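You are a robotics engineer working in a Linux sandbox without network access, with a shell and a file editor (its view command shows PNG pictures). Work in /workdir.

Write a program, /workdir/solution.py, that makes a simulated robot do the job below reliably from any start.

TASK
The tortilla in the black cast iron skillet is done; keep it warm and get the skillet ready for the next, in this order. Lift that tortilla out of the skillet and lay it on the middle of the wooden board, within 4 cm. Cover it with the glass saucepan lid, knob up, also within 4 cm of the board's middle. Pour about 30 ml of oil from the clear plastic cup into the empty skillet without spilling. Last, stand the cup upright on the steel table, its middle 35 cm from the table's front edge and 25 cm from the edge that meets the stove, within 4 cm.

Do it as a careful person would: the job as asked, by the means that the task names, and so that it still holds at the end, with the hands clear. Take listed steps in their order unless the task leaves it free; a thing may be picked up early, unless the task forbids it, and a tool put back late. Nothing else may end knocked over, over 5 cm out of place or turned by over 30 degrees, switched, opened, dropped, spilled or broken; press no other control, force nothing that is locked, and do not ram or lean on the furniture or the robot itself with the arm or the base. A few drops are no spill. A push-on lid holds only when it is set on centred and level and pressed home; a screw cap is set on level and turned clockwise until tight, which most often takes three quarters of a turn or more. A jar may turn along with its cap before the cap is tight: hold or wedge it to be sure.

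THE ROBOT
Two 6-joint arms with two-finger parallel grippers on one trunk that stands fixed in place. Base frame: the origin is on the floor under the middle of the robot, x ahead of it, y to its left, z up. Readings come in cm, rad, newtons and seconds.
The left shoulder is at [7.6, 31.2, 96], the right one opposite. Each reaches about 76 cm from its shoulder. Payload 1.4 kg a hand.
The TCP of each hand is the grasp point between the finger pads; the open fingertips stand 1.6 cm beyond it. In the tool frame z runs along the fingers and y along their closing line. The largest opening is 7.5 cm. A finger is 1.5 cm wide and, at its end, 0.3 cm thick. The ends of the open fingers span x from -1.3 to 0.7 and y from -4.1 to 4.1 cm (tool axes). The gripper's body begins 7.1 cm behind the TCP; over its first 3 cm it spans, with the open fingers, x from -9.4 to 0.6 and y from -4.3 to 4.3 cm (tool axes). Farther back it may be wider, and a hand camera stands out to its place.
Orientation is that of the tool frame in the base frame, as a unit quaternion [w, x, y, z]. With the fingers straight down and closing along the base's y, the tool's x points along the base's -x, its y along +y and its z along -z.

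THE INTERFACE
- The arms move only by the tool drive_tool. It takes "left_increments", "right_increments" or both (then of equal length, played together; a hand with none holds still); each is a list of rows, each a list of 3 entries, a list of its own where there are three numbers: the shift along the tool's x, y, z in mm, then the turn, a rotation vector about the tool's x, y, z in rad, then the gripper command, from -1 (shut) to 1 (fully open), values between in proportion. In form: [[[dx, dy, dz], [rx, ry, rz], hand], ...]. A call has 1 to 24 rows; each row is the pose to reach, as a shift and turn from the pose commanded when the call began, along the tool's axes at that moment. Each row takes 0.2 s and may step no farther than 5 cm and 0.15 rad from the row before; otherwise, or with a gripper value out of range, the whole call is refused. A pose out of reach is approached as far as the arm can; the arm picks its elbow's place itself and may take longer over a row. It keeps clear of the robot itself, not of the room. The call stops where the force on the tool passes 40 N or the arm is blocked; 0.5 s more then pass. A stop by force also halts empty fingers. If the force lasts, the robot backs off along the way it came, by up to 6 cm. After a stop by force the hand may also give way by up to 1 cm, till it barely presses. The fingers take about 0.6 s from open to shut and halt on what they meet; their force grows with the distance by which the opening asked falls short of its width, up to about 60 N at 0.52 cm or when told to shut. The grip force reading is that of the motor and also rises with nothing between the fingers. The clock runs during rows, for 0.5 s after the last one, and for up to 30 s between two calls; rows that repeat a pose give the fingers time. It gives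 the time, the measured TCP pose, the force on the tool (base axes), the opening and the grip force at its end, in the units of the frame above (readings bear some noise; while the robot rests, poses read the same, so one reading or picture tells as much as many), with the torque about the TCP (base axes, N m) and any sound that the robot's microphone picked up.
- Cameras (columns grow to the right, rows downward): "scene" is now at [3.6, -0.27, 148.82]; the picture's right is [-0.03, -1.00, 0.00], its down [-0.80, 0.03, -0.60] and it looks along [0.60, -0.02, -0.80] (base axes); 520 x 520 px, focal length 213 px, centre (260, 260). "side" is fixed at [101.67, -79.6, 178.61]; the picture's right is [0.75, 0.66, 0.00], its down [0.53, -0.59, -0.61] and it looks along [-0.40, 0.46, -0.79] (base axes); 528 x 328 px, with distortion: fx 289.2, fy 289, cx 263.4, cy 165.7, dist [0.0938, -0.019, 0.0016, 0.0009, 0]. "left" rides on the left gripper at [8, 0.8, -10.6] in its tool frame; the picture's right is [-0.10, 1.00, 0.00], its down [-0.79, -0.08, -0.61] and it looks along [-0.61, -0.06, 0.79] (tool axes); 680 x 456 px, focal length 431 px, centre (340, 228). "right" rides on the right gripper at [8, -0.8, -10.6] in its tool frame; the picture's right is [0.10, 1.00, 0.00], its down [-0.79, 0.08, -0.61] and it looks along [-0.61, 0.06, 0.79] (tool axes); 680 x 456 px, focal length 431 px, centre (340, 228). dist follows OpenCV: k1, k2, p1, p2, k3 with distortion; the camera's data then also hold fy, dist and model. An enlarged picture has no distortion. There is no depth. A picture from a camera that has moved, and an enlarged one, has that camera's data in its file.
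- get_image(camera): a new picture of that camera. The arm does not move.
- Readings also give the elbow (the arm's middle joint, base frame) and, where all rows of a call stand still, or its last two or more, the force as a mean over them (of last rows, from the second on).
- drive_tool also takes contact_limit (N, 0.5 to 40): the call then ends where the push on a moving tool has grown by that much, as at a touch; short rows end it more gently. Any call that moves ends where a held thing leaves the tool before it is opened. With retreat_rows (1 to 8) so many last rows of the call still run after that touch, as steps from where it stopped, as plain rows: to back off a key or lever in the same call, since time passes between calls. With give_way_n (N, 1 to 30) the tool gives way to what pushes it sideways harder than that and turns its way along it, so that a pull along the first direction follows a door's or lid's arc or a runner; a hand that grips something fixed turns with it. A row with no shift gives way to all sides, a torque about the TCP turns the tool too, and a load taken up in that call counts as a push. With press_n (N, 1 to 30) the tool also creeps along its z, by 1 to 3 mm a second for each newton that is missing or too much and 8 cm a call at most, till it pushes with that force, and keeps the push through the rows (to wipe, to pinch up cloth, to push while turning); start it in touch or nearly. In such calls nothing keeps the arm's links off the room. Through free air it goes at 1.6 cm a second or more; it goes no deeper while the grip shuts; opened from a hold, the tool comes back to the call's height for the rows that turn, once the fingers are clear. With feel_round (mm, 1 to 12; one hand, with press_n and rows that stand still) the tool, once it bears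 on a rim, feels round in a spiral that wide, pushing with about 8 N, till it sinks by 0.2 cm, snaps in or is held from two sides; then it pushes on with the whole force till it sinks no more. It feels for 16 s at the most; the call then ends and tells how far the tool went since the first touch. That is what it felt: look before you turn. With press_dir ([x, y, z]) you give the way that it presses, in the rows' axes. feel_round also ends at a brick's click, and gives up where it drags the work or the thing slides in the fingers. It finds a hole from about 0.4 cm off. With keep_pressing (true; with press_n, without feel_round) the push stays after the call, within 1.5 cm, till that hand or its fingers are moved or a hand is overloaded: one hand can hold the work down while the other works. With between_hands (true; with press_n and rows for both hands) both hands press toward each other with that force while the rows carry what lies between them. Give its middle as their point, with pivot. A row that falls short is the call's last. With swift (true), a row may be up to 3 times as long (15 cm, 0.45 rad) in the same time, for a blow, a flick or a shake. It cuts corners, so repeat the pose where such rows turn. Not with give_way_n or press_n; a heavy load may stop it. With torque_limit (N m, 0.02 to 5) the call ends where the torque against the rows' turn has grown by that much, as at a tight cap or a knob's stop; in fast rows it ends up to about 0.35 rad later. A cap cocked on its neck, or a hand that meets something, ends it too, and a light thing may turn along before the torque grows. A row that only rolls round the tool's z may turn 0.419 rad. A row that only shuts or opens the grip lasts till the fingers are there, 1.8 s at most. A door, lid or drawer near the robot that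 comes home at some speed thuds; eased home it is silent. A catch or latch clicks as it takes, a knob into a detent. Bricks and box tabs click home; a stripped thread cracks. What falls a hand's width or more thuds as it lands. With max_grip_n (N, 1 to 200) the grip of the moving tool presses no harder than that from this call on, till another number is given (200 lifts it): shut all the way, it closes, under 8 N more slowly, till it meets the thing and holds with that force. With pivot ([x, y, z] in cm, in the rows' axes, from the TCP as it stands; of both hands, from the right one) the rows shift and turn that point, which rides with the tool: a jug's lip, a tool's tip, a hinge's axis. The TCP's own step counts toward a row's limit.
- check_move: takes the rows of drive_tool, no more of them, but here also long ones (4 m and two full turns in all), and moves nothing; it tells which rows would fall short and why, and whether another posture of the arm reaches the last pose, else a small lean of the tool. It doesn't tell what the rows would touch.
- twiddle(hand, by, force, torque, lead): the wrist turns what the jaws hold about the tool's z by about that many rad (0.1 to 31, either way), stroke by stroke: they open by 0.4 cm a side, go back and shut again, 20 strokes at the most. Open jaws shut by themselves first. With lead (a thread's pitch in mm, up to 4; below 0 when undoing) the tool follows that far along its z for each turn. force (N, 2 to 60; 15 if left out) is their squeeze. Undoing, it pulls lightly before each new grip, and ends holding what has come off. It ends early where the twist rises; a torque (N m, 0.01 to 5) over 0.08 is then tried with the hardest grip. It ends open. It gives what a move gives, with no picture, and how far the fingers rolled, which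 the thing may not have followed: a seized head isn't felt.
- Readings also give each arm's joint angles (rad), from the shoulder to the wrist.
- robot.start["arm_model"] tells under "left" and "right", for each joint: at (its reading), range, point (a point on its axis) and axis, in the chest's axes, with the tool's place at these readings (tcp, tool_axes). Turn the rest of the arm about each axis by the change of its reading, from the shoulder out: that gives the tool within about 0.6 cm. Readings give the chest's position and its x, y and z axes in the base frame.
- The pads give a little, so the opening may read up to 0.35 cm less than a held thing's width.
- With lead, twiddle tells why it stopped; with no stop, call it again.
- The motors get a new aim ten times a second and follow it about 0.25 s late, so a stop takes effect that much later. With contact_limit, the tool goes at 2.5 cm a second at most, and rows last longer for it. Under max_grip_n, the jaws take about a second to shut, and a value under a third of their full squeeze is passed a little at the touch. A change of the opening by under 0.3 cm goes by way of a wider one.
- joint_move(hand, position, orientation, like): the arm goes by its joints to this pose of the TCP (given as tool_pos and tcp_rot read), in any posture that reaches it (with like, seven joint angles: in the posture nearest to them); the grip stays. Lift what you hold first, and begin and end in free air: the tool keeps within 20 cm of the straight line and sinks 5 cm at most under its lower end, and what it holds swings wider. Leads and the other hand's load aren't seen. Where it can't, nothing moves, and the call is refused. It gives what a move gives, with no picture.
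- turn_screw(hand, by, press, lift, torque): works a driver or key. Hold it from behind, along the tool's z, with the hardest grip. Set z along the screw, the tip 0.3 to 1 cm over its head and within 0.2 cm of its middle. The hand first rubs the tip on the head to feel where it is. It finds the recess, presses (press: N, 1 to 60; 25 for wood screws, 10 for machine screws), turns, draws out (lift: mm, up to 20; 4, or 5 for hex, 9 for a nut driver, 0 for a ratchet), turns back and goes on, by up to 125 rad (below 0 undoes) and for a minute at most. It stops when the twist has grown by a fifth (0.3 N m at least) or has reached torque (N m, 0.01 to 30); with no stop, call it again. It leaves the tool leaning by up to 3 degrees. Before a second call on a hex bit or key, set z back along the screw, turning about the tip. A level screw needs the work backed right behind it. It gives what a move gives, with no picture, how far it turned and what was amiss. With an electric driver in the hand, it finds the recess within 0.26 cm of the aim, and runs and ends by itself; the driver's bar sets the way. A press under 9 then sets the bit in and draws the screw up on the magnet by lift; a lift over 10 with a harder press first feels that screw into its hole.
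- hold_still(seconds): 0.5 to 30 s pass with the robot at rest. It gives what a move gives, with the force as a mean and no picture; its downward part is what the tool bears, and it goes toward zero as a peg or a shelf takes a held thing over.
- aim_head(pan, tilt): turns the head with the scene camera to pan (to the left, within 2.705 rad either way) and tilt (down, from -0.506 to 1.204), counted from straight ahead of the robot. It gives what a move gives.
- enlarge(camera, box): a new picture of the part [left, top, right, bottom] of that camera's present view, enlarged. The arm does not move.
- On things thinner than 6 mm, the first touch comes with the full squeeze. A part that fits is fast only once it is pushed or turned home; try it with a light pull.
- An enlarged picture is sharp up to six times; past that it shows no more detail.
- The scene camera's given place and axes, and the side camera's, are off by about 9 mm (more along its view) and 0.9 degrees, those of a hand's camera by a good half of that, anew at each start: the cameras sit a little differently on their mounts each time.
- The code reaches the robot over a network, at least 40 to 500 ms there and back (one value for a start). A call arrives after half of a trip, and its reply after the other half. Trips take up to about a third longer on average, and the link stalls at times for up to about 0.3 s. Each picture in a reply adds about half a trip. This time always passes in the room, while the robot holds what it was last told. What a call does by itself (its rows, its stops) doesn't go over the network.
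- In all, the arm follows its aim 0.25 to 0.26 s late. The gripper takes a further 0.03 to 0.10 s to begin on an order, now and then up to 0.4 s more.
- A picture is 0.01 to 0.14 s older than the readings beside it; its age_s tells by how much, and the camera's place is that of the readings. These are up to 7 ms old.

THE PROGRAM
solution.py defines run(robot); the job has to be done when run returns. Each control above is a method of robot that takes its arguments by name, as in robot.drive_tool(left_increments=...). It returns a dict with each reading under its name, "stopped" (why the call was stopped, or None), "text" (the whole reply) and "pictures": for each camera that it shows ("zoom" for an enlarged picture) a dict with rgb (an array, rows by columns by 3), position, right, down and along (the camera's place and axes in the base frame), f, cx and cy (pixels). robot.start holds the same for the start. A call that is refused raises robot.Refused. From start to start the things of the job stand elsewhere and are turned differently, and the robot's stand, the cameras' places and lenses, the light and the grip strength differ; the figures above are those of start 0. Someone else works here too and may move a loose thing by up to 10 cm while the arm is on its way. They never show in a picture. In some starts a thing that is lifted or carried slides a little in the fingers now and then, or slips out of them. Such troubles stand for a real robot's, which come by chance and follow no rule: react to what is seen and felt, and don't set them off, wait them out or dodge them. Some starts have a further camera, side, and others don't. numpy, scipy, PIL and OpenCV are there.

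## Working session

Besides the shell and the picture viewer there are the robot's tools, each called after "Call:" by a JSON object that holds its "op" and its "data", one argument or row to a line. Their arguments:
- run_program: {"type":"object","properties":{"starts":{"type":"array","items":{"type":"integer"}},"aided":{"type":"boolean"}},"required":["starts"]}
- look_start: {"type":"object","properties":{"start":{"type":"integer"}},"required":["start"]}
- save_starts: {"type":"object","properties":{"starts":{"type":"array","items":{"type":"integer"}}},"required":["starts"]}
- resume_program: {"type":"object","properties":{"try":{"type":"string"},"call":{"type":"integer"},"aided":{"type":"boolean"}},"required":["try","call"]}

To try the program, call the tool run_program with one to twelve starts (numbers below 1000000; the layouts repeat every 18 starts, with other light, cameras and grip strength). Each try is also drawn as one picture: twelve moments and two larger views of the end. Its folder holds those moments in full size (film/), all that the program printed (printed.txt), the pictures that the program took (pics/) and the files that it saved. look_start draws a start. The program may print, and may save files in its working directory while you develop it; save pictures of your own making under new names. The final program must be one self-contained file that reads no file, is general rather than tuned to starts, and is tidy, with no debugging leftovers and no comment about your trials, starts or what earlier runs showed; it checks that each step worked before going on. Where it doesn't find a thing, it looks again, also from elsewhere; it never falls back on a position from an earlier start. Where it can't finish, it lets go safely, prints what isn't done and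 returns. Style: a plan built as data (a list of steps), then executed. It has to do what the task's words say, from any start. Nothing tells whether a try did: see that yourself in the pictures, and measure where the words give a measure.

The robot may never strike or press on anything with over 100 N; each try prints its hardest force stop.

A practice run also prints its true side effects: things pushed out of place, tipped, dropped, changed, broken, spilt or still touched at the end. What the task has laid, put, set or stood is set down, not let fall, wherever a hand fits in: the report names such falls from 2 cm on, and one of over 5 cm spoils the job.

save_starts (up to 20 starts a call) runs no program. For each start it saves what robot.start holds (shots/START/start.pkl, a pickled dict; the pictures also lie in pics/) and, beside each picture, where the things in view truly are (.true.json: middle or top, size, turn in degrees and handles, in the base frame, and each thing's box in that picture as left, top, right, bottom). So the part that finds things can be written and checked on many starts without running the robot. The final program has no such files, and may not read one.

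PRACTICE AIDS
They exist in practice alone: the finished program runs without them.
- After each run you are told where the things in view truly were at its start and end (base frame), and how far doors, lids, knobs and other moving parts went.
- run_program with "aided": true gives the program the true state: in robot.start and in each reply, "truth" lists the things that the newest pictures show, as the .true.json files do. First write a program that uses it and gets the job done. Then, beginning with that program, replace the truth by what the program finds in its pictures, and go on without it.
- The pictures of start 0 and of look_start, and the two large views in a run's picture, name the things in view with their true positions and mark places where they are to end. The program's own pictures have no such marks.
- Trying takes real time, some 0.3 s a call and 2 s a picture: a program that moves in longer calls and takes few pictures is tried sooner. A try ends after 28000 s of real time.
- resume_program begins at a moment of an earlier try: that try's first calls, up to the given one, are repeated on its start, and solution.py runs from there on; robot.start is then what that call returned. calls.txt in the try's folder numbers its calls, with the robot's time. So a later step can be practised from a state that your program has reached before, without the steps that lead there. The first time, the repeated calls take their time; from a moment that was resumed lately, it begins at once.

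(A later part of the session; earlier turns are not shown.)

```bash
cd /workdir && ls && wc -l src/*.py dev/hook.py && cat build.sh && cat src/10_geometry.py src/20_arm.py
```

```text
__pycache__
build.sh
dev
pics
runs
shots
solution.py
src
src_v1
start0
tab.py
   57 src/10_geometry.py
  213 src/20_arm.py
  109 src/30_view.py
  164 src/40_things.py
  176 src/50_kitchen.py
   89 src/55_grips.py
  314 src/70_job.py
   92 dev/hook.py
 1214 total
#!/bin/sh
cd /workdir
cat src/*.py > solution.py
[ "$1" = dev ] && cat dev/hook.py >> solution.py
python3 -m py_compile solution.py && wc -l solution.py
from collections import namedtuple

import cv2
import numpy as np
from scipy.ndimage import binary_fill_holes
from scipy.spatial.transform import Rotation

UP = np.array([0.0, 0.0, 1.0])
rad = np.radians

OIL_WANTED = 30.0
CUP_FROM_FRONT, CUP_FROM_STOVE = 35.0, 25.0


class Trouble(Exception):
    """A step did not work out."""


# ---------------------------------------------------------------- geometry

def unit(v):
    v = np.asarray(v, float)
    return v / np.linalg.norm(v)


def at(xy, z):
    return np.array([xy[0], xy[1], z], float)


def apart(a, b):
    """Distance between two points, seen from above."""
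    return float(np.hypot(a[0] - b[0], a[1] - b[1]))


def heading(azimuth):
    return np.array([np.cos(azimuth), np.sin(azimuth), 0.0])


def turn(axis, angle):
    return Rotation.from_rotvec(unit(axis) * angle).as_matrix()


def rotvec(matrix):
    return Rotation.from_matrix(matrix).as_rotvec()


def from_rotvec(vector):
    return Rotation.from_rotvec(vector).as_matrix()


def leaning(azimuth, lean):
    """Tool axes with a level closing line and the fingers `lean` off the vertical, toward `azimuth`."""
    z = np.sin(lean) * heading(azimuth) - np.cos(lean) * UP
    y = heading(azimuth + np.pi / 2)
    return np.column_stack([np.cross(y, z), y, z])


# ---------------------------------------------------------------- the arms

class Chain:
    """Forward and inverse kinematics of one arm."""

    ELBOW_STRAIGHT = 0.25

    def __init__(self, model, chest):
        self.joints = [i for i, axis in enumerate(model["axis"]) if np.linalg.norm(axis) > 0.5]
        self.zero = np.array(model["at"])[self.joints]
        self.low, self.high = np.array(model["range"])[self.joints].T
        self.low[2] = self.ELBOW_STRAIGHT
        self.points = np.array(model["point"])[self.joints] + chest
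        self.axes = np.array([unit(model["axis"][i]) for i in self.joints])
        self.tcp = np.array(model["tcp"]) + chest
        self.tool = Rotation.from_matrix(np.array(model["tool_axes"]).T).as_matrix()
        self.foot = self.points[0]

    def forward(self, angles):
        R, t, points, axes = np.eye(3), np.zeros(3), [], []
        steps = from_rotvec(self.axes * (angles - self.zero)[:, None])
        for point, axis, step in zip(self.points, self.axes, steps):
            points.append(R @ point + t)
            axes.append(R @ axis)
            t = t + R @ (point - step @ point)
            R = R @ step
        return R @ self.tcp + t, R @ self.tool, np.array(points), np.array(axes)

    def solve(self, p, R):
        """Joint angles for a pose, or None if it is out of reach."""
        angles = np.array([self.axes[0, 2] * self.azimuth(p), 0.7, 1.2, 0.6, 1.57, 0.0])
        for _ in range(20):
            tcp, tool, points, axes = self.forward(angles)
            miss = np.r_[p - tcp, 20 * rotvec(R @ tool.T)]
            if np.linalg.norm(miss) < 0.05:
                return angles
            J = np.vstack([np.cross(axes, tcp - points).T, 20 * axes.T])
            step = J.T @ np.linalg.solve(J @ J.T + 0.3 * np.eye(6), miss)
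            angles = np.clip(angles + step * min(1.0, 0.5 / np.abs(step).max()), self.low, self.high)
        return None

    def slack(self, p, R):
        """How far the elbow stays from straight at a pose, in rad; 0 where the pose is out of reach."""
        angles = self.solve(p, R)
        if angles is None or np.minimum(angles - self.low, self.high - angles).min() < 0.1:
            return 0.0
        return float(angles[2] - self.ELBOW_STRAIGHT)

    def azimuth(self, p):
        return float(np.arctan2(p[1] - self.foot[1], p[0] - self.foot[0]))


class Arm:
    """One arm, driven in the base frame. `aim` is the pose that it has last been told."""

    TRAVEL_HEIGHT = 104.0

    def __init__(self, link, hand):
        self.link, self.hand = link, hand
        self.side = 1 if hand == "left" else -1
        self.chain = Chain(link.robot.start["arm_model"][hand], np.array(link.state["chest position"]))
        self.aim, self.aim_known = self.pose(), True
        self.grip = 1.0
        self.parked = False

    def reading(self, name):
        return self.link.state[f"{self.hand}_{name}"]

    def pose(self):
        w, x, y, z = self.reading("tcp_rot")
        return np.array(self.reading("tool_pos")), Rotation.from_quat([x, y, z, w]).as_matrix()

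    def gap(self):
        return float(self.reading("finger_gap"))

    def follow(self, poses, **options):
        """Runs through the poses, one a row. Returns why it stopped early, or None."""
        self.parked = False
        for first in range(0, len(poses), 24):
            part = poses[first:first + 24]
            p0, R0 = self.aim
            rows = [[(10 * R0.T @ (p - p0)).tolist(), rotvec(R0.T @ R).tolist(), self.grip] for p, R in part]
            reply = self.link.call("drive_tool", **{f"{self.hand}_increments": rows}, **options)
            stopped = reply["stopped"] or ("out of reach" if "out of reach" in reply["text"] else None)
            self.aim = part[-1]
            if stopped:
                here = self.pose()[0]
                self.aim = here, min(part, key=lambda pose: np.linalg.norm(pose[0] - here))[1]
                self.aim_known = False
                return stopped
            if "press_n" in options:
                self.aim, self.aim_known = (self.pose()[0], self.aim[1]), False
        return None

    def retake_aim(self):
        """After a stop or a press the aim is only roughly known; in free air this gives it anew."""
        if self.aim_known:
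            return
        p, R = self.pose()
        x, y, z, w = Rotation.from_matrix(R).as_quat()
        try:
            self.link.call("joint_move", hand=self.hand, position=p.tolist(), orientation=[w, x, y, z],
                           like=self.reading("joint angles"))
        except self.link.robot.Refused:
            return
        self.aim, self.aim_known = (p, R), True

    def sweep(self, p, R, pace):
        """Poses from the aim to (p, R), swinging round the arm's foot and easing in and out."""
        foot, (p0, R0) = self.chain.foot, self.aim
        a0, a1 = self.chain.azimuth(p0), self.chain.azimuth(p)
        r0, r1 = apart(p0, foot), apart(p, foot)
        own = turn(UP, -a0) @ R0
        twist = rotvec(turn(UP, -a1) @ R @ own.T)
        length = np.linalg.norm([r1 - r0, (a1 - a0) * max(r0, r1), p[2] - p0[2]])
        angle = np.linalg.norm(twist) + abs(a1 - a0)
        count = max(2, int(np.ceil(1.6 * max(length / 4.5, angle / 0.14) / pace)))
        poses = []
        for s in (1 - np.cos(np.pi * np.arange(1, count + 1) / count)) / 2:
            a = a0 + s * (a1 - a0)
            place = at(foot + (r0 + s * (r1 - r0)) * heading(a), p0[2] + s * (p[2] - p0[2]))
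            poses.append((place, turn(UP, a) @ from_rotvec(s * twist) @ own))
        return poses

    def move(self, p, R=None, pace=0.8):
        stopped = self.follow(self.sweep(p, self.aim[1] if R is None else R, pace))
        if stopped and stopped != "out of reach":
            raise Trouble(f"the {self.hand} arm was stopped: {stopped}")

    def lead_to(self, p, R, pace):
        """Shifts the aim by what the tool lacks of (p, R), which keeps the lead that the soft joints need."""
        here, axes = self.pose()
        self.move(self.aim[0] + p - here, from_rotvec(0.8 * rotvec(R @ axes.T)) @ self.aim[1], pace)
        return p - self.pose()[0]

    def descend(self, p, R, heights, pace=0.3):
        """Comes straight down by way of these heights over (p, R). Returns False if something is in the way."""
        self.move(p + heights[0] * UP, R, pace=2 * pace)
        for height in heights[1:]:
            miss = self.lead_to(p + height * UP, R, pace)
            if miss[2] < -1.3:
                return False
        for _ in range(2):
            if np.linalg.norm(miss) > 0.35:
                miss = self.lead_to(p + heights[-1] * UP, R, pace)
        return np.linalg.norm(miss) < 1.2

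    def lower_to_touch(self, p, R):
        """Lowers what the hand holds until it stands, which is expected with the tool at (p, R)."""
        if not self.descend(p, R, (3.5, 2.6, 1.8, 1.2), pace=0.2) and self.pose()[0][2] > p[2] + 2.5:
            raise Trouble(f"something is under the {self.hand} hand's load")
        for _ in range(7):
            height = self.pose()[0][2]
            self.lead_to(at(p, height - 0.5), R, pace=0.1)
            now = self.pose()[0][2]
            if now < p[2] - 0.7 or self.aim[0][2] < now - 1.8 or (now < p[2] + 0.8 and height - now < 0.2):
                return

    def pressing(self, force):
        return dict(press_n=force, press_dir=(self.aim[1].T @ -UP).tolist())

    def press_level(self, p, R, force):
        """Presses the open fingertips down at (p, R) and rolls the hand until both bear alike."""
        left = R[:, 1]
        ahead = np.cross(left, UP)
        for count in range(12):
            here, axes = self.pose()
            twist = self.reading("moment") @ ahead if count else 0.0
            if count > 3 and abs(twist) < 0.11:
                return
            roll = rad(np.clip(twist / 0.17, -2.0, 2.0))
            pitch = rotvec(R @ axes.T) @ left
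            goal = self.aim[0] + at(p - here, 0), from_rotvec(roll * ahead + pitch * left) @ self.aim[1]
            if self.follow(self.sweep(*goal, 0.3) + [goal] * 5, **self.pressing(force)):
                raise Trouble(f"the {self.hand} hand was stopped while pressing")

    def raised(self, p, R, z):
        """The pose at height z over p, drawn in toward the robot as far as the reach demands."""
        inward = -heading(self.chain.azimuth(p))
        for shift in range(0, 16):
            if self.chain.slack(at(p, z) + shift * inward, R) > 0.2:
                return at(p, z) + shift * inward, R
        return at(p, z), R

    def rise(self, z, pace=0.6):
        """Goes straight up at first, then on to height z."""
        start, R = self.pose()[0], self.aim[1]
        for _ in range(3):
            lacking = min(z, start[2] + 3.5) - self.pose()[0][2]
            if lacking > 1.0:
                self.move(self.aim[0] + lacking * UP, pace=pace / 2)
        self.retake_aim()
        if self.pose()[0][2] < z - 1.0:
            self.move(*self.raised(start, R, z), pace=pace)

    def open_on_the_way(self, opening):
        self.grip = float(np.clip(opening / 3.75 - 1, -1, 1))

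    def fingers(self, opening, **options):
        """Opens to `opening` cm; 0 shuts with a full squeeze."""
        self.open_on_the_way(opening)
        self.follow([self.aim] * 5, **options)

    def park(self, swing=0.9):
        """Takes the empty hand aside, out of the head's view."""
        if self.parked != swing:
            self.rise(self.TRAVEL_HEIGHT - 3, pace=0.8)
            azimuth = self.side * swing
            place = at(self.chain.foot + 27 * heading(azimuth), self.TRAVEL_HEIGHT + 1)
            self.move(place, leaning(azimuth, rad(20)))
            self.parked = swing
```

```bash
cd /workdir && cat src/0*.py 2>/dev/null; cat src/30_view.py src/40_things.py
```

```text
# ---------------------------------------------------------------- pictures

class View:
    """A picture with its camera. `fix` corrects the camera's axes, in the camera's own frame."""

    def __init__(self, picture, fix=np.eye(3)):
        self.rgb = np.asarray(picture["rgb"], np.float32)
        self.eye = np.asarray(picture["position"], float)
        self.axes = np.column_stack([picture["right"], picture["down"], picture["along"]]) @ fix
        self.f = float(picture["f"])
        self.middle = np.array([picture["cx"], picture["cy"]]) - 0.5

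    def project(self, points):
        d = (np.asarray(points, float) - self.eye) @ self.axes
        return self.middle + self.f * d[..., :2] / np.maximum(d[..., 2:], 1e-3)

    def ray(self, pixels):
        d = (np.asarray(pixels, float) - self.middle) / self.f
        return d @ self.axes[:, :2].T + self.axes[:, 2]

    def on_plane(self, pixels, z):
        d = self.ray(pixels)
        return self.eye + d * (z - self.eye[2]) / d[..., 2:]

    def scale(self, point):
        """Pixels to the cm at a point."""
        return self.f / np.linalg.norm(point - self.eye)

    def sample(self, image, points, outside=0.0):
        """Values of `image` at a table (rows by columns) of points."""
        uv = self.project(points).astype(np.float32)
        return cv2.remap(image, uv[..., 0], uv[..., 1], cv2.INTER_LINEAR,
                         borderMode=cv2.BORDER_CONSTANT, borderValue=(outside,) * 4)

    def logs(self, blur=0.7):
        """The picture as logarithms, in which light and colour cast are mere offsets."""
        return np.log(cv2.GaussianBlur(self.rgb, (0, 0), blur) + 6)

    def edges(self, blur):
        """Each pixel's edge as a vector of at most unit length, at twice the angle of its normal."""
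        logs = self.logs(blur)
        logs = np.dstack([logs, 1.5 * (logs[..., 1] - logs[..., 2])])
        gx, gy = cv2.Sobel(logs, -1, 1, 0), cv2.Sobel(logs, -1, 0, 1)
        xx, yy, xy = (gx * gx).sum(2), (gy * gy).sum(2), (gx * gy).sum(2)
        return np.dstack([xx - yy, 2 * xy]) / (xx + yy + 2 * np.median(xx + yy) + 1e-6)[..., None]


def grid(centre, half, step):
    """Points of a level square round `centre`."""
    ticks = np.arange(-half, half + step / 2, step)
    x, y = np.meshgrid(ticks, ticks, indexing="ij")
    return centre + np.dstack([x, y, 0 * x])


def circle(radius, z, count=60, span=(0, 2 * np.pi)):
    """An arc round the vertical axis, as points and their tangents."""
    a = span[0] + (span[1] - span[0]) * (np.arange(count) + 0.5) / count
    return np.stack([np.column_stack([radius * np.cos(a), radius * np.sin(a), np.full(count, z)]),
                     np.column_stack([-np.sin(a), np.cos(a), np.zeros(count)])], axis=1)


def segment(start, end, count=15):
    points = np.linspace(start, end, count)
    return np.stack([points, np.tile(unit(end - start), (count, 1))], axis=1)


def agreement(view, edges, outline, places):
    """How well the picture's edges follow an outline set at each of the places: 1 at best, 0 by chance."""
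    scores = []
    for part in np.array_split(places.reshape(-1, 3), 1 + places.size // 12000):
        points = part[:, None] + outline[:, 0]
        along = view.project(points + 0.05 * outline[:, 1]) - view.project(points)
        tx, ty = along[..., 0], along[..., 1]
        seen = view.sample(edges, points)
        scores.append((((ty * ty - tx * tx) * seen[..., 0] - 2 * tx * ty * seen[..., 1])
                       / (tx * tx + ty * ty + 1e-12)).mean(1))
    return np.concatenate(scores).reshape(places.shape[:-1])


def peaks(scores, places, count, spacing):
    """The best places, no two nearer than `spacing`."""
    scores, places = scores.ravel().copy(), places.reshape(-1, 3)
    found = []
    for _ in range(count):
        best = int(np.argmax(scores))
        found.append(places[best])
        scores[np.linalg.norm(places - places[best], axis=1) < spacing] = -np.inf
    return found


def blobs(mask, least):
    """Masks of the connected patches of at least `least` pixels, the largest first."""
    count, labels, stats, _ = cv2.connectedComponentsWithStats(mask.astype(np.uint8), connectivity=4)
    order = sorted(range(1, count), key=lambda i: -stats[i, cv2.CC_STAT_AREA])
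    return [labels == i for i in order if stats[i, cv2.CC_STAT_AREA] >= least]


def disc(size):
    return cv2.getStructuringElement(cv2.MORPH_ELLIPSE, (size, size))


def opened(mask, size):
    return cv2.morphologyEx(mask.astype(np.uint8), cv2.MORPH_OPEN, disc(size)) > 0


def grown(mask, size):
    return cv2.dilate(mask.astype(np.uint8), disc(size)) > 0


# ---------------------------------------------------------------- finding things in a picture

TABLE_TOP, EDGE_ROUNDING = 90.0, 1.3
BOARD_SIZE, BOARD_TOP = np.array([25.0, 36.0]), TABLE_TOP + 2.2
TORTILLA_RADIUS = 7.0
SKILLET_RADIUS, SKILLET_HEIGHT, SKILLET_FLOOR = 12.9, 4.7, TABLE_TOP + 0.5
HANDLE_END, HANDLE_HEIGHT = 25.4, 6.8
FLOOR_RADIUS, FLOOR_STEP, PUDDLE_DEPTH, OIL_TINT = 9.0, 0.12, 0.28, 0.05
LID_RADIUS, KNOB_RADIUS, KNOB_HEIGHT = 9.0, 2.17, 5.2
CUP_RADIUS, CUP_FOOT_RADIUS, CUP_HEIGHT = 5.8, 4.3, 7.7
FINGER_TIP, HAND_CAMERA = np.array([0.55, 0.0, 1.5]), np.array([8.0, 0.0, -10.6])


def rectangle(size):
    corners = [at(size * signs / 2, 0) for signs in np.array([(1, 1), (1, -1), (-1, -1), (-1, 1)])]
    return np.concatenate([segment(a, b, 22)[1:-1] for a, b in zip(corners, corners[1:] + corners[:1])])


OUTLINES = {
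    "board": rectangle(BOARD_SIZE),
    "tortilla": circle(TORTILLA_RADIUS, 0.1),
    "skillet": np.concatenate([circle(SKILLET_RADIUS, SKILLET_HEIGHT, 100), circle(10.9, 0.5, 30)]),
    "lid": np.concatenate([circle(LID_RADIUS, 1.0), circle(KNOB_RADIUS, KNOB_HEIGHT, 30)]),
    "cup": np.concatenate([circle(CUP_RADIUS, CUP_HEIGHT - 0.1), circle(4.6, 1.8, 30)]),
}


def turned(outline, angle):
    return outline @ turn(UP, angle).T


def match(view, edges, outline, guess, half):
    """The place within `half` cm of the guess at which the outline fits best, and how well it does."""
    places = grid(guess, half, 0.3)
    scores = agreement(view, edges, outline, places)
    places = grid(places.reshape(-1, 3)[scores.argmax()], 0.7, 0.07)
    scores = agreement(view, edges, outline, places)
    weights = np.maximum(scores - scores.max() + 0.08, 0)
    return np.tensordot(weights, places, 2) / weights.sum(), float(scores.max())


def wood(view, places):
    """How much redder than its surroundings the picture is at these places."""
    logs = view.logs(1.0)
    redness = logs[..., 0] - logs[..., 1]
    return view.sample(redness - np.median(redness), places)


def spot_boards(view, centre, half):
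    """Middle and turn of each board-sized patch of wood."""
    step = 0.5
    places = grid(at(centre, BOARD_TOP - 1), half, step)
    found = []
    for patch in blobs(opened(wood(view, places) > 0.08, 7), 0.4 * BOARD_SIZE.prod() / step ** 2):
        middle, sides, angle = cv2.minAreaRect(places[patch][:, :2].astype(np.float32))
        angle = rad(angle) + (np.pi / 2 if sides[0] > sides[1] else 0)
        found.append((at(middle, BOARD_TOP), (angle + np.pi / 2) % np.pi - np.pi / 2))
    return found


def spot_tortilla(view, places, step):
    """Middle of the palest broad patch at these places, and its area as a share of a flat tortilla's."""
    logs = view.logs(max(0.8, 0.2 * view.scale(places.mean((0, 1)))))
    pale = view.sample(2 * logs[..., 1] - logs[..., 0], places)
    core = cv2.erode(pale, disc(int(4 / step) | 1), borderValue=0)
    seed = np.unravel_index(core.argmax(), core.shape)
    patch = next(blob for blob in blobs(opened(pale > core.max() - 0.14, 3), 1) if blob[seed])
    patch = binary_fill_holes(patch)
    return places[patch].mean(0), patch.sum() * step ** 2 / (np.pi * TORTILLA_RADIUS ** 2)


def handle_direction(view, edges, skillet):
    side = np.array([(15.0, 0.87, 4.75), (22.7, 1.45, 5.7), (HANDLE_END, 0.6, 6.4)])
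    side = np.concatenate([segment(side[0], side[1], 12), segment(side[1], side[2], 4)])
    places = grid(skillet, 0.3, 0.3)
    return max(rad(np.arange(360)), key=lambda angle: np.minimum(
        *(agreement(view, edges, turned(side * [1, sign, 1], angle), places) for sign in (1, -1))).max())


def first_edge(view, start, outward, length):
    """The first straight edge of the table top beyond `start`, as a point on it and its outward normal."""
    brightness = view.logs().mean(2)
    across, along = np.arange(0, 32, 0.1), np.linspace(-length / 2, length / 2, 80)
    trials = []
    for angle in outward + rad(np.arange(-6, 6.1, 0.5)):
        places = start + across[:, None, None] * heading(angle) + along[:, None] * heading(angle + np.pi / 2)
        strip = view.sample(brightness, places, np.nan)
        steps = np.abs(np.median(np.nan_to_num(strip[5:] - strip[:-5]), axis=1))
        trials.append(((steps ** 2).sum(), angle, steps))
    _, angle, steps = max(trials, key=lambda trial: trial[0])
    strong = np.flatnonzero(steps > 0.22)
    if len(strong) == 0:
        return None
    return start + (across[strong[0]] + EDGE_ROUNDING) * heading(angle), heading(angle)


def spot_fingertip(view, p, R):
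    """The pixel of the tip of the shut fingers, which stand dark before the board."""
    tip = p + R @ FINGER_TIP
    pixel, scale = view.project(tip), view.scale(tip)
    way = unit(pixel - view.project(p - 2 * R[:, 2]))
    brightness = view.logs(1.5)[..., 0]
    rows, columns = np.nonzero(opened(brightness < np.percentile(brightness, 80) - 0.55, 5))
    offsets = (np.column_stack([columns, rows]) - pixel) / scale
    ahead, aside = offsets @ way, offsets @ [-way[1], way[0]]
    near = (np.abs(ahead) < 3) & (np.abs(aside) < 2.6)
    if near.sum() < 0.3 * scale ** 2:
        return None
    end = near & (ahead > ahead[near].max() - 0.12)
    if np.ptp(aside[end]) > 0.9 or ahead[end].max() > 2.8 or np.abs(aside[end]).max() > 2.4:
        return None
    return pixel + scale * offsets[end].mean(0)


def floor_places(skillet):
    return grid(at(skillet, SKILLET_FLOOR), FLOOR_RADIUS, FLOOR_STEP)


def yellowness(view, skillet):
    """How yellow and how bright the picture is over the skillet's floor."""
    logs = view.logs(2.0)
    tints = np.dstack([logs[..., :2].mean(2) - logs[..., 2], logs.mean(2)])
    return np.moveaxis(view.sample(tints, floor_places(skillet)), 2, 0)


def oil_map(view, dry, skillet, cup):
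    """How much yellower than when `dry` the skillet's floor is; NaN where the wall, the cup or the hand hides it."""
    places = floor_places(skillet)
    yellow, bright = yellowness(view, skillet) - dry
    cover = np.zeros(view.rgb.shape[:2], np.float32)
    cv2.fillConvexPoly(cover, cv2.convexHull(view.project(cup).astype(np.int32)), 1.0)
    at_rim = view.on_plane(view.project(places), TABLE_TOP + SKILLET_HEIGHT)
    seen = np.linalg.norm((places - skillet)[..., :2], axis=2) < FLOOR_RADIUS
    seen &= np.linalg.norm((at_rim - skillet)[..., :2], axis=2) < SKILLET_RADIUS - 0.4
    seen &= ~grown(view.sample(cover, places) > 0.5, 11)
    seen &= ~grown(bright < np.median(bright[seen]) - 0.3, 5)
    return np.where(seen, yellow, np.nan).astype(np.float32)


def puddle_radius(oil):
    """Mean radius of the round patch in an oil map at whose edge the yellow drops; 0 if there is none."""
    angles, radii = np.linspace(0, 2 * np.pi, 48, endpoint=False), np.arange(1.4, 8.2, 0.1)
    rays = np.column_stack([np.cos(angles), np.sin(angles)])

    def drops(centre):
        def ring(offset):
            x, y = np.moveaxis((centre + FLOOR_RADIUS + (radii + offset)[:, None, None] * rays) / FLOOR_STEP, 2, 0)
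            return cv2.remap(oil, y.astype(np.float32), x.astype(np.float32), cv2.INTER_LINEAR, borderValue=np.nan)
        return np.nan_to_num(ring(-0.25) + ring(-0.5) - ring(0.25) - ring(0.5)) / 2

    def fit(centre):
        return np.clip(drops(centre) / OIL_TINT, -1, 1).mean(1) * radii ** 0.7

    centres = grid(np.zeros(3), 6.0, 0.5).reshape(-1, 3)[:, :2]
    centre = max(centres[np.linalg.norm(centres, axis=1) < 6.0], key=lambda centre: fit(centre).max())
    if fit(centre).max() < 0.6:
        return 0.0
    radius = radii[fit(centre).argmax()]
    SC.append(fit(centre).max())
    near = np.maximum(drops(centre) - 0.4 * OIL_TINT, 0) * (np.abs(radii - radius) < 1.0)[:, None]
    weights = np.minimum(near.sum(0), np.median(near.sum(0)) + 1e-6)
    reach = radii @ near / (near.sum(0) + 1e-9)
    terms = np.column_stack([np.ones(len(rays)), rays])
    return float(np.linalg.lstsq(terms * weights[:, None], reach * weights, rcond=None)[0][0])
```

```bash
cd /workdir && cat src/50_kitchen.py src/55_grips.py
```

```text
# ---------------------------------------------------------------- looking round

class Link:
    """The robot, with its newest readings."""

    def __init__(self, robot):
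        self.robot, self.state = robot, robot.start

    def call(self, name, **arguments):
        reply = getattr(self.robot, name)(**arguments)
        if "left_tool_pos" in reply:
            self.state = reply
        return reply


class Head:
    """The head camera. It turns to what it looks at, so that one correction of its axes holds everywhere."""

    EYE_AHEAD = 9.0

    def __init__(self, link):
        picture = link.robot.start["pictures"]["scene"]
        self.link, self.fix, self.aim = link, np.eye(3), None
        self.neck = picture["position"] - self.EYE_AHEAD * heading(link.state["head pan, tilt"][0]) + UP
        self.f, self.middle = picture["f"], np.array([picture["cx"], picture["cy"]])

    def look(self, point, radius):
        """An enlarged view of `radius` cm round the point."""
        x, y, z = point - self.neck
        ahead = np.hypot(x, y) - self.EYE_AHEAD
        aim = float(np.arctan2(y, x)), float(min(1.2, np.arctan2(-z, ahead)))
        if aim != self.aim:
            self.link.call("aim_head", pan=aim[0], tilt=aim[1])
            self.aim = aim
        offset = np.round(self.f * self.fix[2, :2])
        half = min(int(self.f * radius / np.hypot(ahead, z)), *(self.middle - np.abs(offset)))
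        box = [int(edge) for sign in (-1, 1) for edge in self.middle + offset + sign * half]
        return View(self.link.call("enlarge", camera="scene", box=box)["pictures"]["zoom"], self.fix)

    def line_up(self, view, pixel, point):
        """Corrects the axes so that this pixel of the view shows the point."""
        seen, true = unit(view.ray(pixel)) @ view.axes, unit(point - view.eye) @ view.axes
        self.fix = self.fix @ from_rotvec(np.cross(seen, true))


class Kitchen:
    """Finds the things of the job, and keeps where they were last seen."""

    SIZES = {"board": 22, "skillet": 19, "tortilla": 9, "lid": 11, "cup": 8}
    BLURS = {"board": 0.17, "skillet": 0.14, "tortilla": 0.25, "lid": 0.11, "cup": 0.08}
    SURE = {"board": 0.55, "skillet": 0.52, "lid": 0.56, "cup": 0.54}
    OUTLOOKS = [((58, -14), 66), ((58, -50), 42), ((58, 22), 42), ((78, -14), 42)]

    def __init__(self, head, clear_view):
        self.head, self.clear_view = head, clear_view
        self.places = {}
        self.board_turn = self.handle_turn = self.tortilla_spread = 0.0
        self.view = self.edges = None

    def outline(self, name):
        return turned(OUTLINES[name], self.board_turn if name == "board" else 0.0)

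    def resting(self, name, points):
        """The points, set to the height at which the thing would rest there."""
        points = np.array(points, float)
        z = np.full(points.shape[:-1], BOARD_TOP if name == "board" else TABLE_TOP)
        if name in ("tortilla", "lid") and "board" in self.places:
            local = (points - self.places["board"]) @ turn(UP, self.board_turn)
            z = np.where(np.all(np.abs(local[..., :2]) < BOARD_SIZE / 2, axis=-1), BOARD_TOP, z)
        if name == "tortilla" and "skillet" in self.places:
            inside = np.linalg.norm((points - self.places["skillet"])[..., :2], axis=-1) < SKILLET_RADIUS
            z = np.where(inside, SKILLET_FLOOR, z)
        points[..., 2] = z
        return points

    def look(self, name, place, radius):
        point = place + (0 if name == "board" else 2.5) * UP
        self.view = self.head.look(point, radius)
        self.edges = self.view.edges(max(0.8, self.BLURS[name] * self.view.scale(point)))

    def inspect(self, name, guess, half=3.0):
        """Looks closely within `half` cm of the guess, and notes the thing if it is there."""
        self.look(name, guess, self.SIZES[name] + half)
        if name == "tortilla":
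            place, self.tortilla_spread = spot_tortilla(self.view, grid(guess, self.SIZES[name] + half, 0.2), 0.2)
            sure = 0.35 < self.tortilla_spread < 1.35 and apart(place, guess) < half + 1
        else:
            place, score = match(self.view, self.edges, self.outline(name), guess, half)
            if name == "board":
                trials = [(*match(self.view, self.edges, turned(OUTLINES[name], angle), place, 2.0), angle)
                          for angle in self.board_turn + rad(np.arange(-4, 4.1))]
                place, score, self.board_turn = max(trials, key=lambda trial: trial[1])
            sure = score > self.SURE[name]
        if sure:
            height = self.resting(name, place)[2]
            self.places[name] = self.resting(name, self.view.on_plane(self.view.project(place), height))
        return sure

    def candidates(self, name, centre, radius):
        """The likeliest places of the thing in a wide view."""
        self.look(name, at(centre, TABLE_TOP), radius)
        if name == "board":
            for place, self.board_turn in spot_boards(self.view, centre, radius):
                yield place
            return
        places = grid(at(centre, TABLE_TOP), radius, 0.5)
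        places = places[(places[:, 0, 0] > 25) & (places[:, 0, 0] < 95)]
        if name == "tortilla":
            yield self.resting(name, spot_tortilla(self.view, places[:, places[0, :, 1] < 25], 0.5)[0])
            return
        places = self.resting(name, places.reshape(-1, 3))
        if name in ("lid", "cup") and "skillet" in self.places:
            places = places[np.linalg.norm(places - self.places["skillet"], axis=1) > SKILLET_RADIUS + 3]
        yield from peaks(agreement(self.view, self.edges, OUTLINES[name], places), places, 2, 6.0)

    def search(self, name):
        """Looks where the thing was last seen, then round there, then all over the table and the stove."""
        last = self.places.get(name)
        if last is not None and self.inspect(name, last):
            return True
        for centre, radius in ([] if last is None else [(last, self.SIZES[name] + 16)]) + self.OUTLOOKS:
            if any(self.inspect(name, guess) for guess in self.candidates(name, centre, radius)):
                return True
        return False

    def find(self, name, expected=None):
        if expected is not None:
            self.places[name] = self.resting(name, expected)
        if not self.search(name):
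            self.clear_view()
            if not self.search(name):
                raise Trouble(f"the {name} is not to be seen")
        return self.places[name]

    def still_there(self, name):
        """Whether what the hand leaves visible of the thing lies where it was last seen."""
        place = self.places[name]
        self.look(name, place, self.SIZES[name] + 3)
        return agreement(self.view, self.edges, self.outline(name), grid(place, 0.6, 0.15)).max() > 0.25

    def find_skillet(self):
        """Finds the skillet and, where that is news, the way its handle points."""
        last, place = self.places.get("skillet"), self.find("skillet")
        if last is None or apart(last, place) > 1.0:
            self.look("skillet", place, HANDLE_END + 2)
            self.handle_turn = handle_direction(self.view, self.edges, place)
        return place

    def find_cup_spot(self):
        """The spot for the cup, measured from the table's front edge and its edge at the stove."""
        board = self.places["board"]
        for radius, back in ((60, 0), (48, 5), (66, 10)):
            view = self.head.look(at(board + [12, 8, 0], TABLE_TOP), radius)
            front = first_edge(view, at(board + [6 + back, 40, 0], TABLE_TOP), np.pi, 36)
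            stove = first_edge(view, at(board + [32, 4 + back, 0], TABLE_TOP), -np.pi / 2, 34)
            if front and stove and abs(front[1] @ stove[1]) < 0.06:
                sides = [front[0] @ front[1] - CUP_FROM_FRONT, stove[0] @ stove[1] - CUP_FROM_STOVE]
                return at(np.linalg.solve([front[1][:2], stove[1][:2]], sides), TABLE_TOP)
        raise Trouble("the table's edges are not to be seen")

    def obstacles(self, without=None):
        """Points on the tops of the things that a low hand might meet."""
        x, y = np.meshgrid(*(np.linspace(-side / 2, side / 2, 20) for side in BOARD_SIZE))
        handle = [segment(np.array([SKILLET_RADIUS, side, SKILLET_HEIGHT]),
                          np.array([HANDLE_END, side, HANDLE_HEIGHT]))[:, 0] for side in (-1.4, 1.4)]
        shapes = {
            "board": turned(np.column_stack([x.ravel(), y.ravel(), 0 * x.ravel()]), self.board_turn),
            "skillet": np.vstack([circle(SKILLET_RADIUS, SKILLET_HEIGHT)[:, 0],
                                  turned(np.vstack(handle), self.handle_turn)]),
            "lid": np.vstack([circle(r, z)[:, 0] for r, z in ((LID_RADIUS, 1.5), (6, 2.8), (KNOB_RADIUS, 5.8))]),
            "cup": circle(CUP_RADIUS, CUP_HEIGHT)[:, 0],
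        }
        return np.vstack([shape + self.places[name] for name, shape in shapes.items()
                          if name != without and name in self.places])


# ---------------------------------------------------------------- choosing poses

PINCH_OFFSET = 2.8
CUP_GRIP_RADIUS, CUP_GRIP_HEIGHT, CUP_GRIP_AHEAD, CUP_WALL_SLOPE = 5.45, 6.7, 0.7, rad(10)


def pinch_pose(tortilla, azimuth, lean):
    """Open fingertips on the near half of a tortilla."""
    R = leaning(azimuth, lean)
    return tortilla - PINCH_OFFSET * heading(azimuth) + 0.2 * UP - R @ FINGER_TIP, R


def knob_pose(lid, azimuth, lean):
    """The knob of the lid between the pads."""
    R = leaning(azimuth, lean)
    return lid + KNOB_HEIGHT * UP + R @ [0.3, 0.0, -0.1], R


def wall_pose(cup, azimuth, lean):
    """The left wall of the cup between the pads."""
    ahead, left = heading(azimuth), heading(azimuth + np.pi / 2)
    p = cup + CUP_GRIP_RADIUS * left + CUP_GRIP_AHEAD * ahead + CUP_GRIP_HEIGHT * UP
    return p, turn(ahead, -CUP_WALL_SLOPE) @ leaning(azimuth, lean)


def pour_pose(spot, azimuth, lean, tilt):
    """The held cup tilted over its right lip, which sinks over the spot as the foot swings up."""
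    lip = spot + np.interp(np.degrees(tilt), (0, 25, 40), (16.0, 14.0, 10.0)) * UP
    p, R = wall_pose(CUP_RADIUS * heading(azimuth + np.pi / 2) - CUP_HEIGHT * UP, azimuth, lean)
    tilting = turn(heading(azimuth), tilt)
    return lip + tilting @ p, tilting @ R


def held_cup(p, R, lean):
    """Points on the rim and the foot of a cup that the tool holds at (p, R)."""
    grip, axes = wall_pose(np.zeros(3), 0.0, lean)
    points = np.vstack([circle(CUP_RADIUS, CUP_HEIGHT)[:, 0], circle(CUP_FOOT_RADIUS, 0.0)[:, 0]])
    return p + (points - grip) @ axes @ R.T


def camera_room(obstacles, p, R):
    """How far the hand's camera, its lowest part, stays from the table and the things on it."""
    camera = p + R @ HAND_CAMERA
    gaps = camera - obstacles
    gaps[:, 2] = np.maximum(gaps[:, 2], 0)
    return min(camera[2] - TABLE_TOP, np.linalg.norm(gaps, axis=1).min())


def pouring_place(arm, skillet, lean):
    """The spot to pour on, as near the skillet's middle as the reach allows, and the hand's azimuth for it."""
    outward = arm.chain.azimuth(skillet)
    for nearer in (0.0, 1.0, 2.0, 3.0, 4.0, 5.0):
        for offset in (0, 10, -10, 20):
            spot, azimuth = skillet - nearer * heading(outward), outward + rad(offset)
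            if all(arm.chain.slack(*pour_pose(spot, azimuth, lean, rad(tilt))) > 0.3 for tilt in (0, 25, 40, 70)):
                return spot, azimuth
    raise Trouble("the hand does not reach over the skillet")


def best_heading(arm, pose_at, place, lean, obstacles, turns, headroom=3.0):
    """Cost and azimuth of the least awkward way to take `pose_at(place, azimuth, lean)` within reach."""
    options = []
    for offset in turns:
        azimuth = arm.chain.azimuth(place) + rad(offset)
        p, R = pose_at(place, azimuth, lean)
        options.append((abs(offset) / 60 + max(0.0, 4.5 - camera_room(obstacles, p, R)) ** 2, azimuth, p, R))
    best = np.inf, None
    for cost, azimuth, p, R in sorted(options, key=lambda option: option[0]):
        if cost < best[0] and (slack := arm.chain.slack(p + headroom * UP, R)) > 0:
            best = min(best, (cost + 3 * max(0.0, 0.55 - slack), azimuth), key=lambda option: option[0])
    return best


def best_grip(arm, pose_at, places, leans, obstacles, turns, headroom=3.0):
    """One lean that serves at all the places, and the azimuth for each of them."""
    best = np.inf, None, None
    for lean in leans:
        cost, azimuths = (lean - leans[0]) / 15, []
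        for place in places:
            if cost < best[0]:
                more, azimuth = best_heading(arm, pose_at, place, rad(lean), obstacles, turns, headroom)
                cost, azimuths = cost + more, azimuths + [azimuth]
        if cost < best[0]:
            best = cost, rad(lean), azimuths
    if best[1] is None:
        raise Trouble(f"the {arm.hand} hand does not reach there")
    return best[1:]
```

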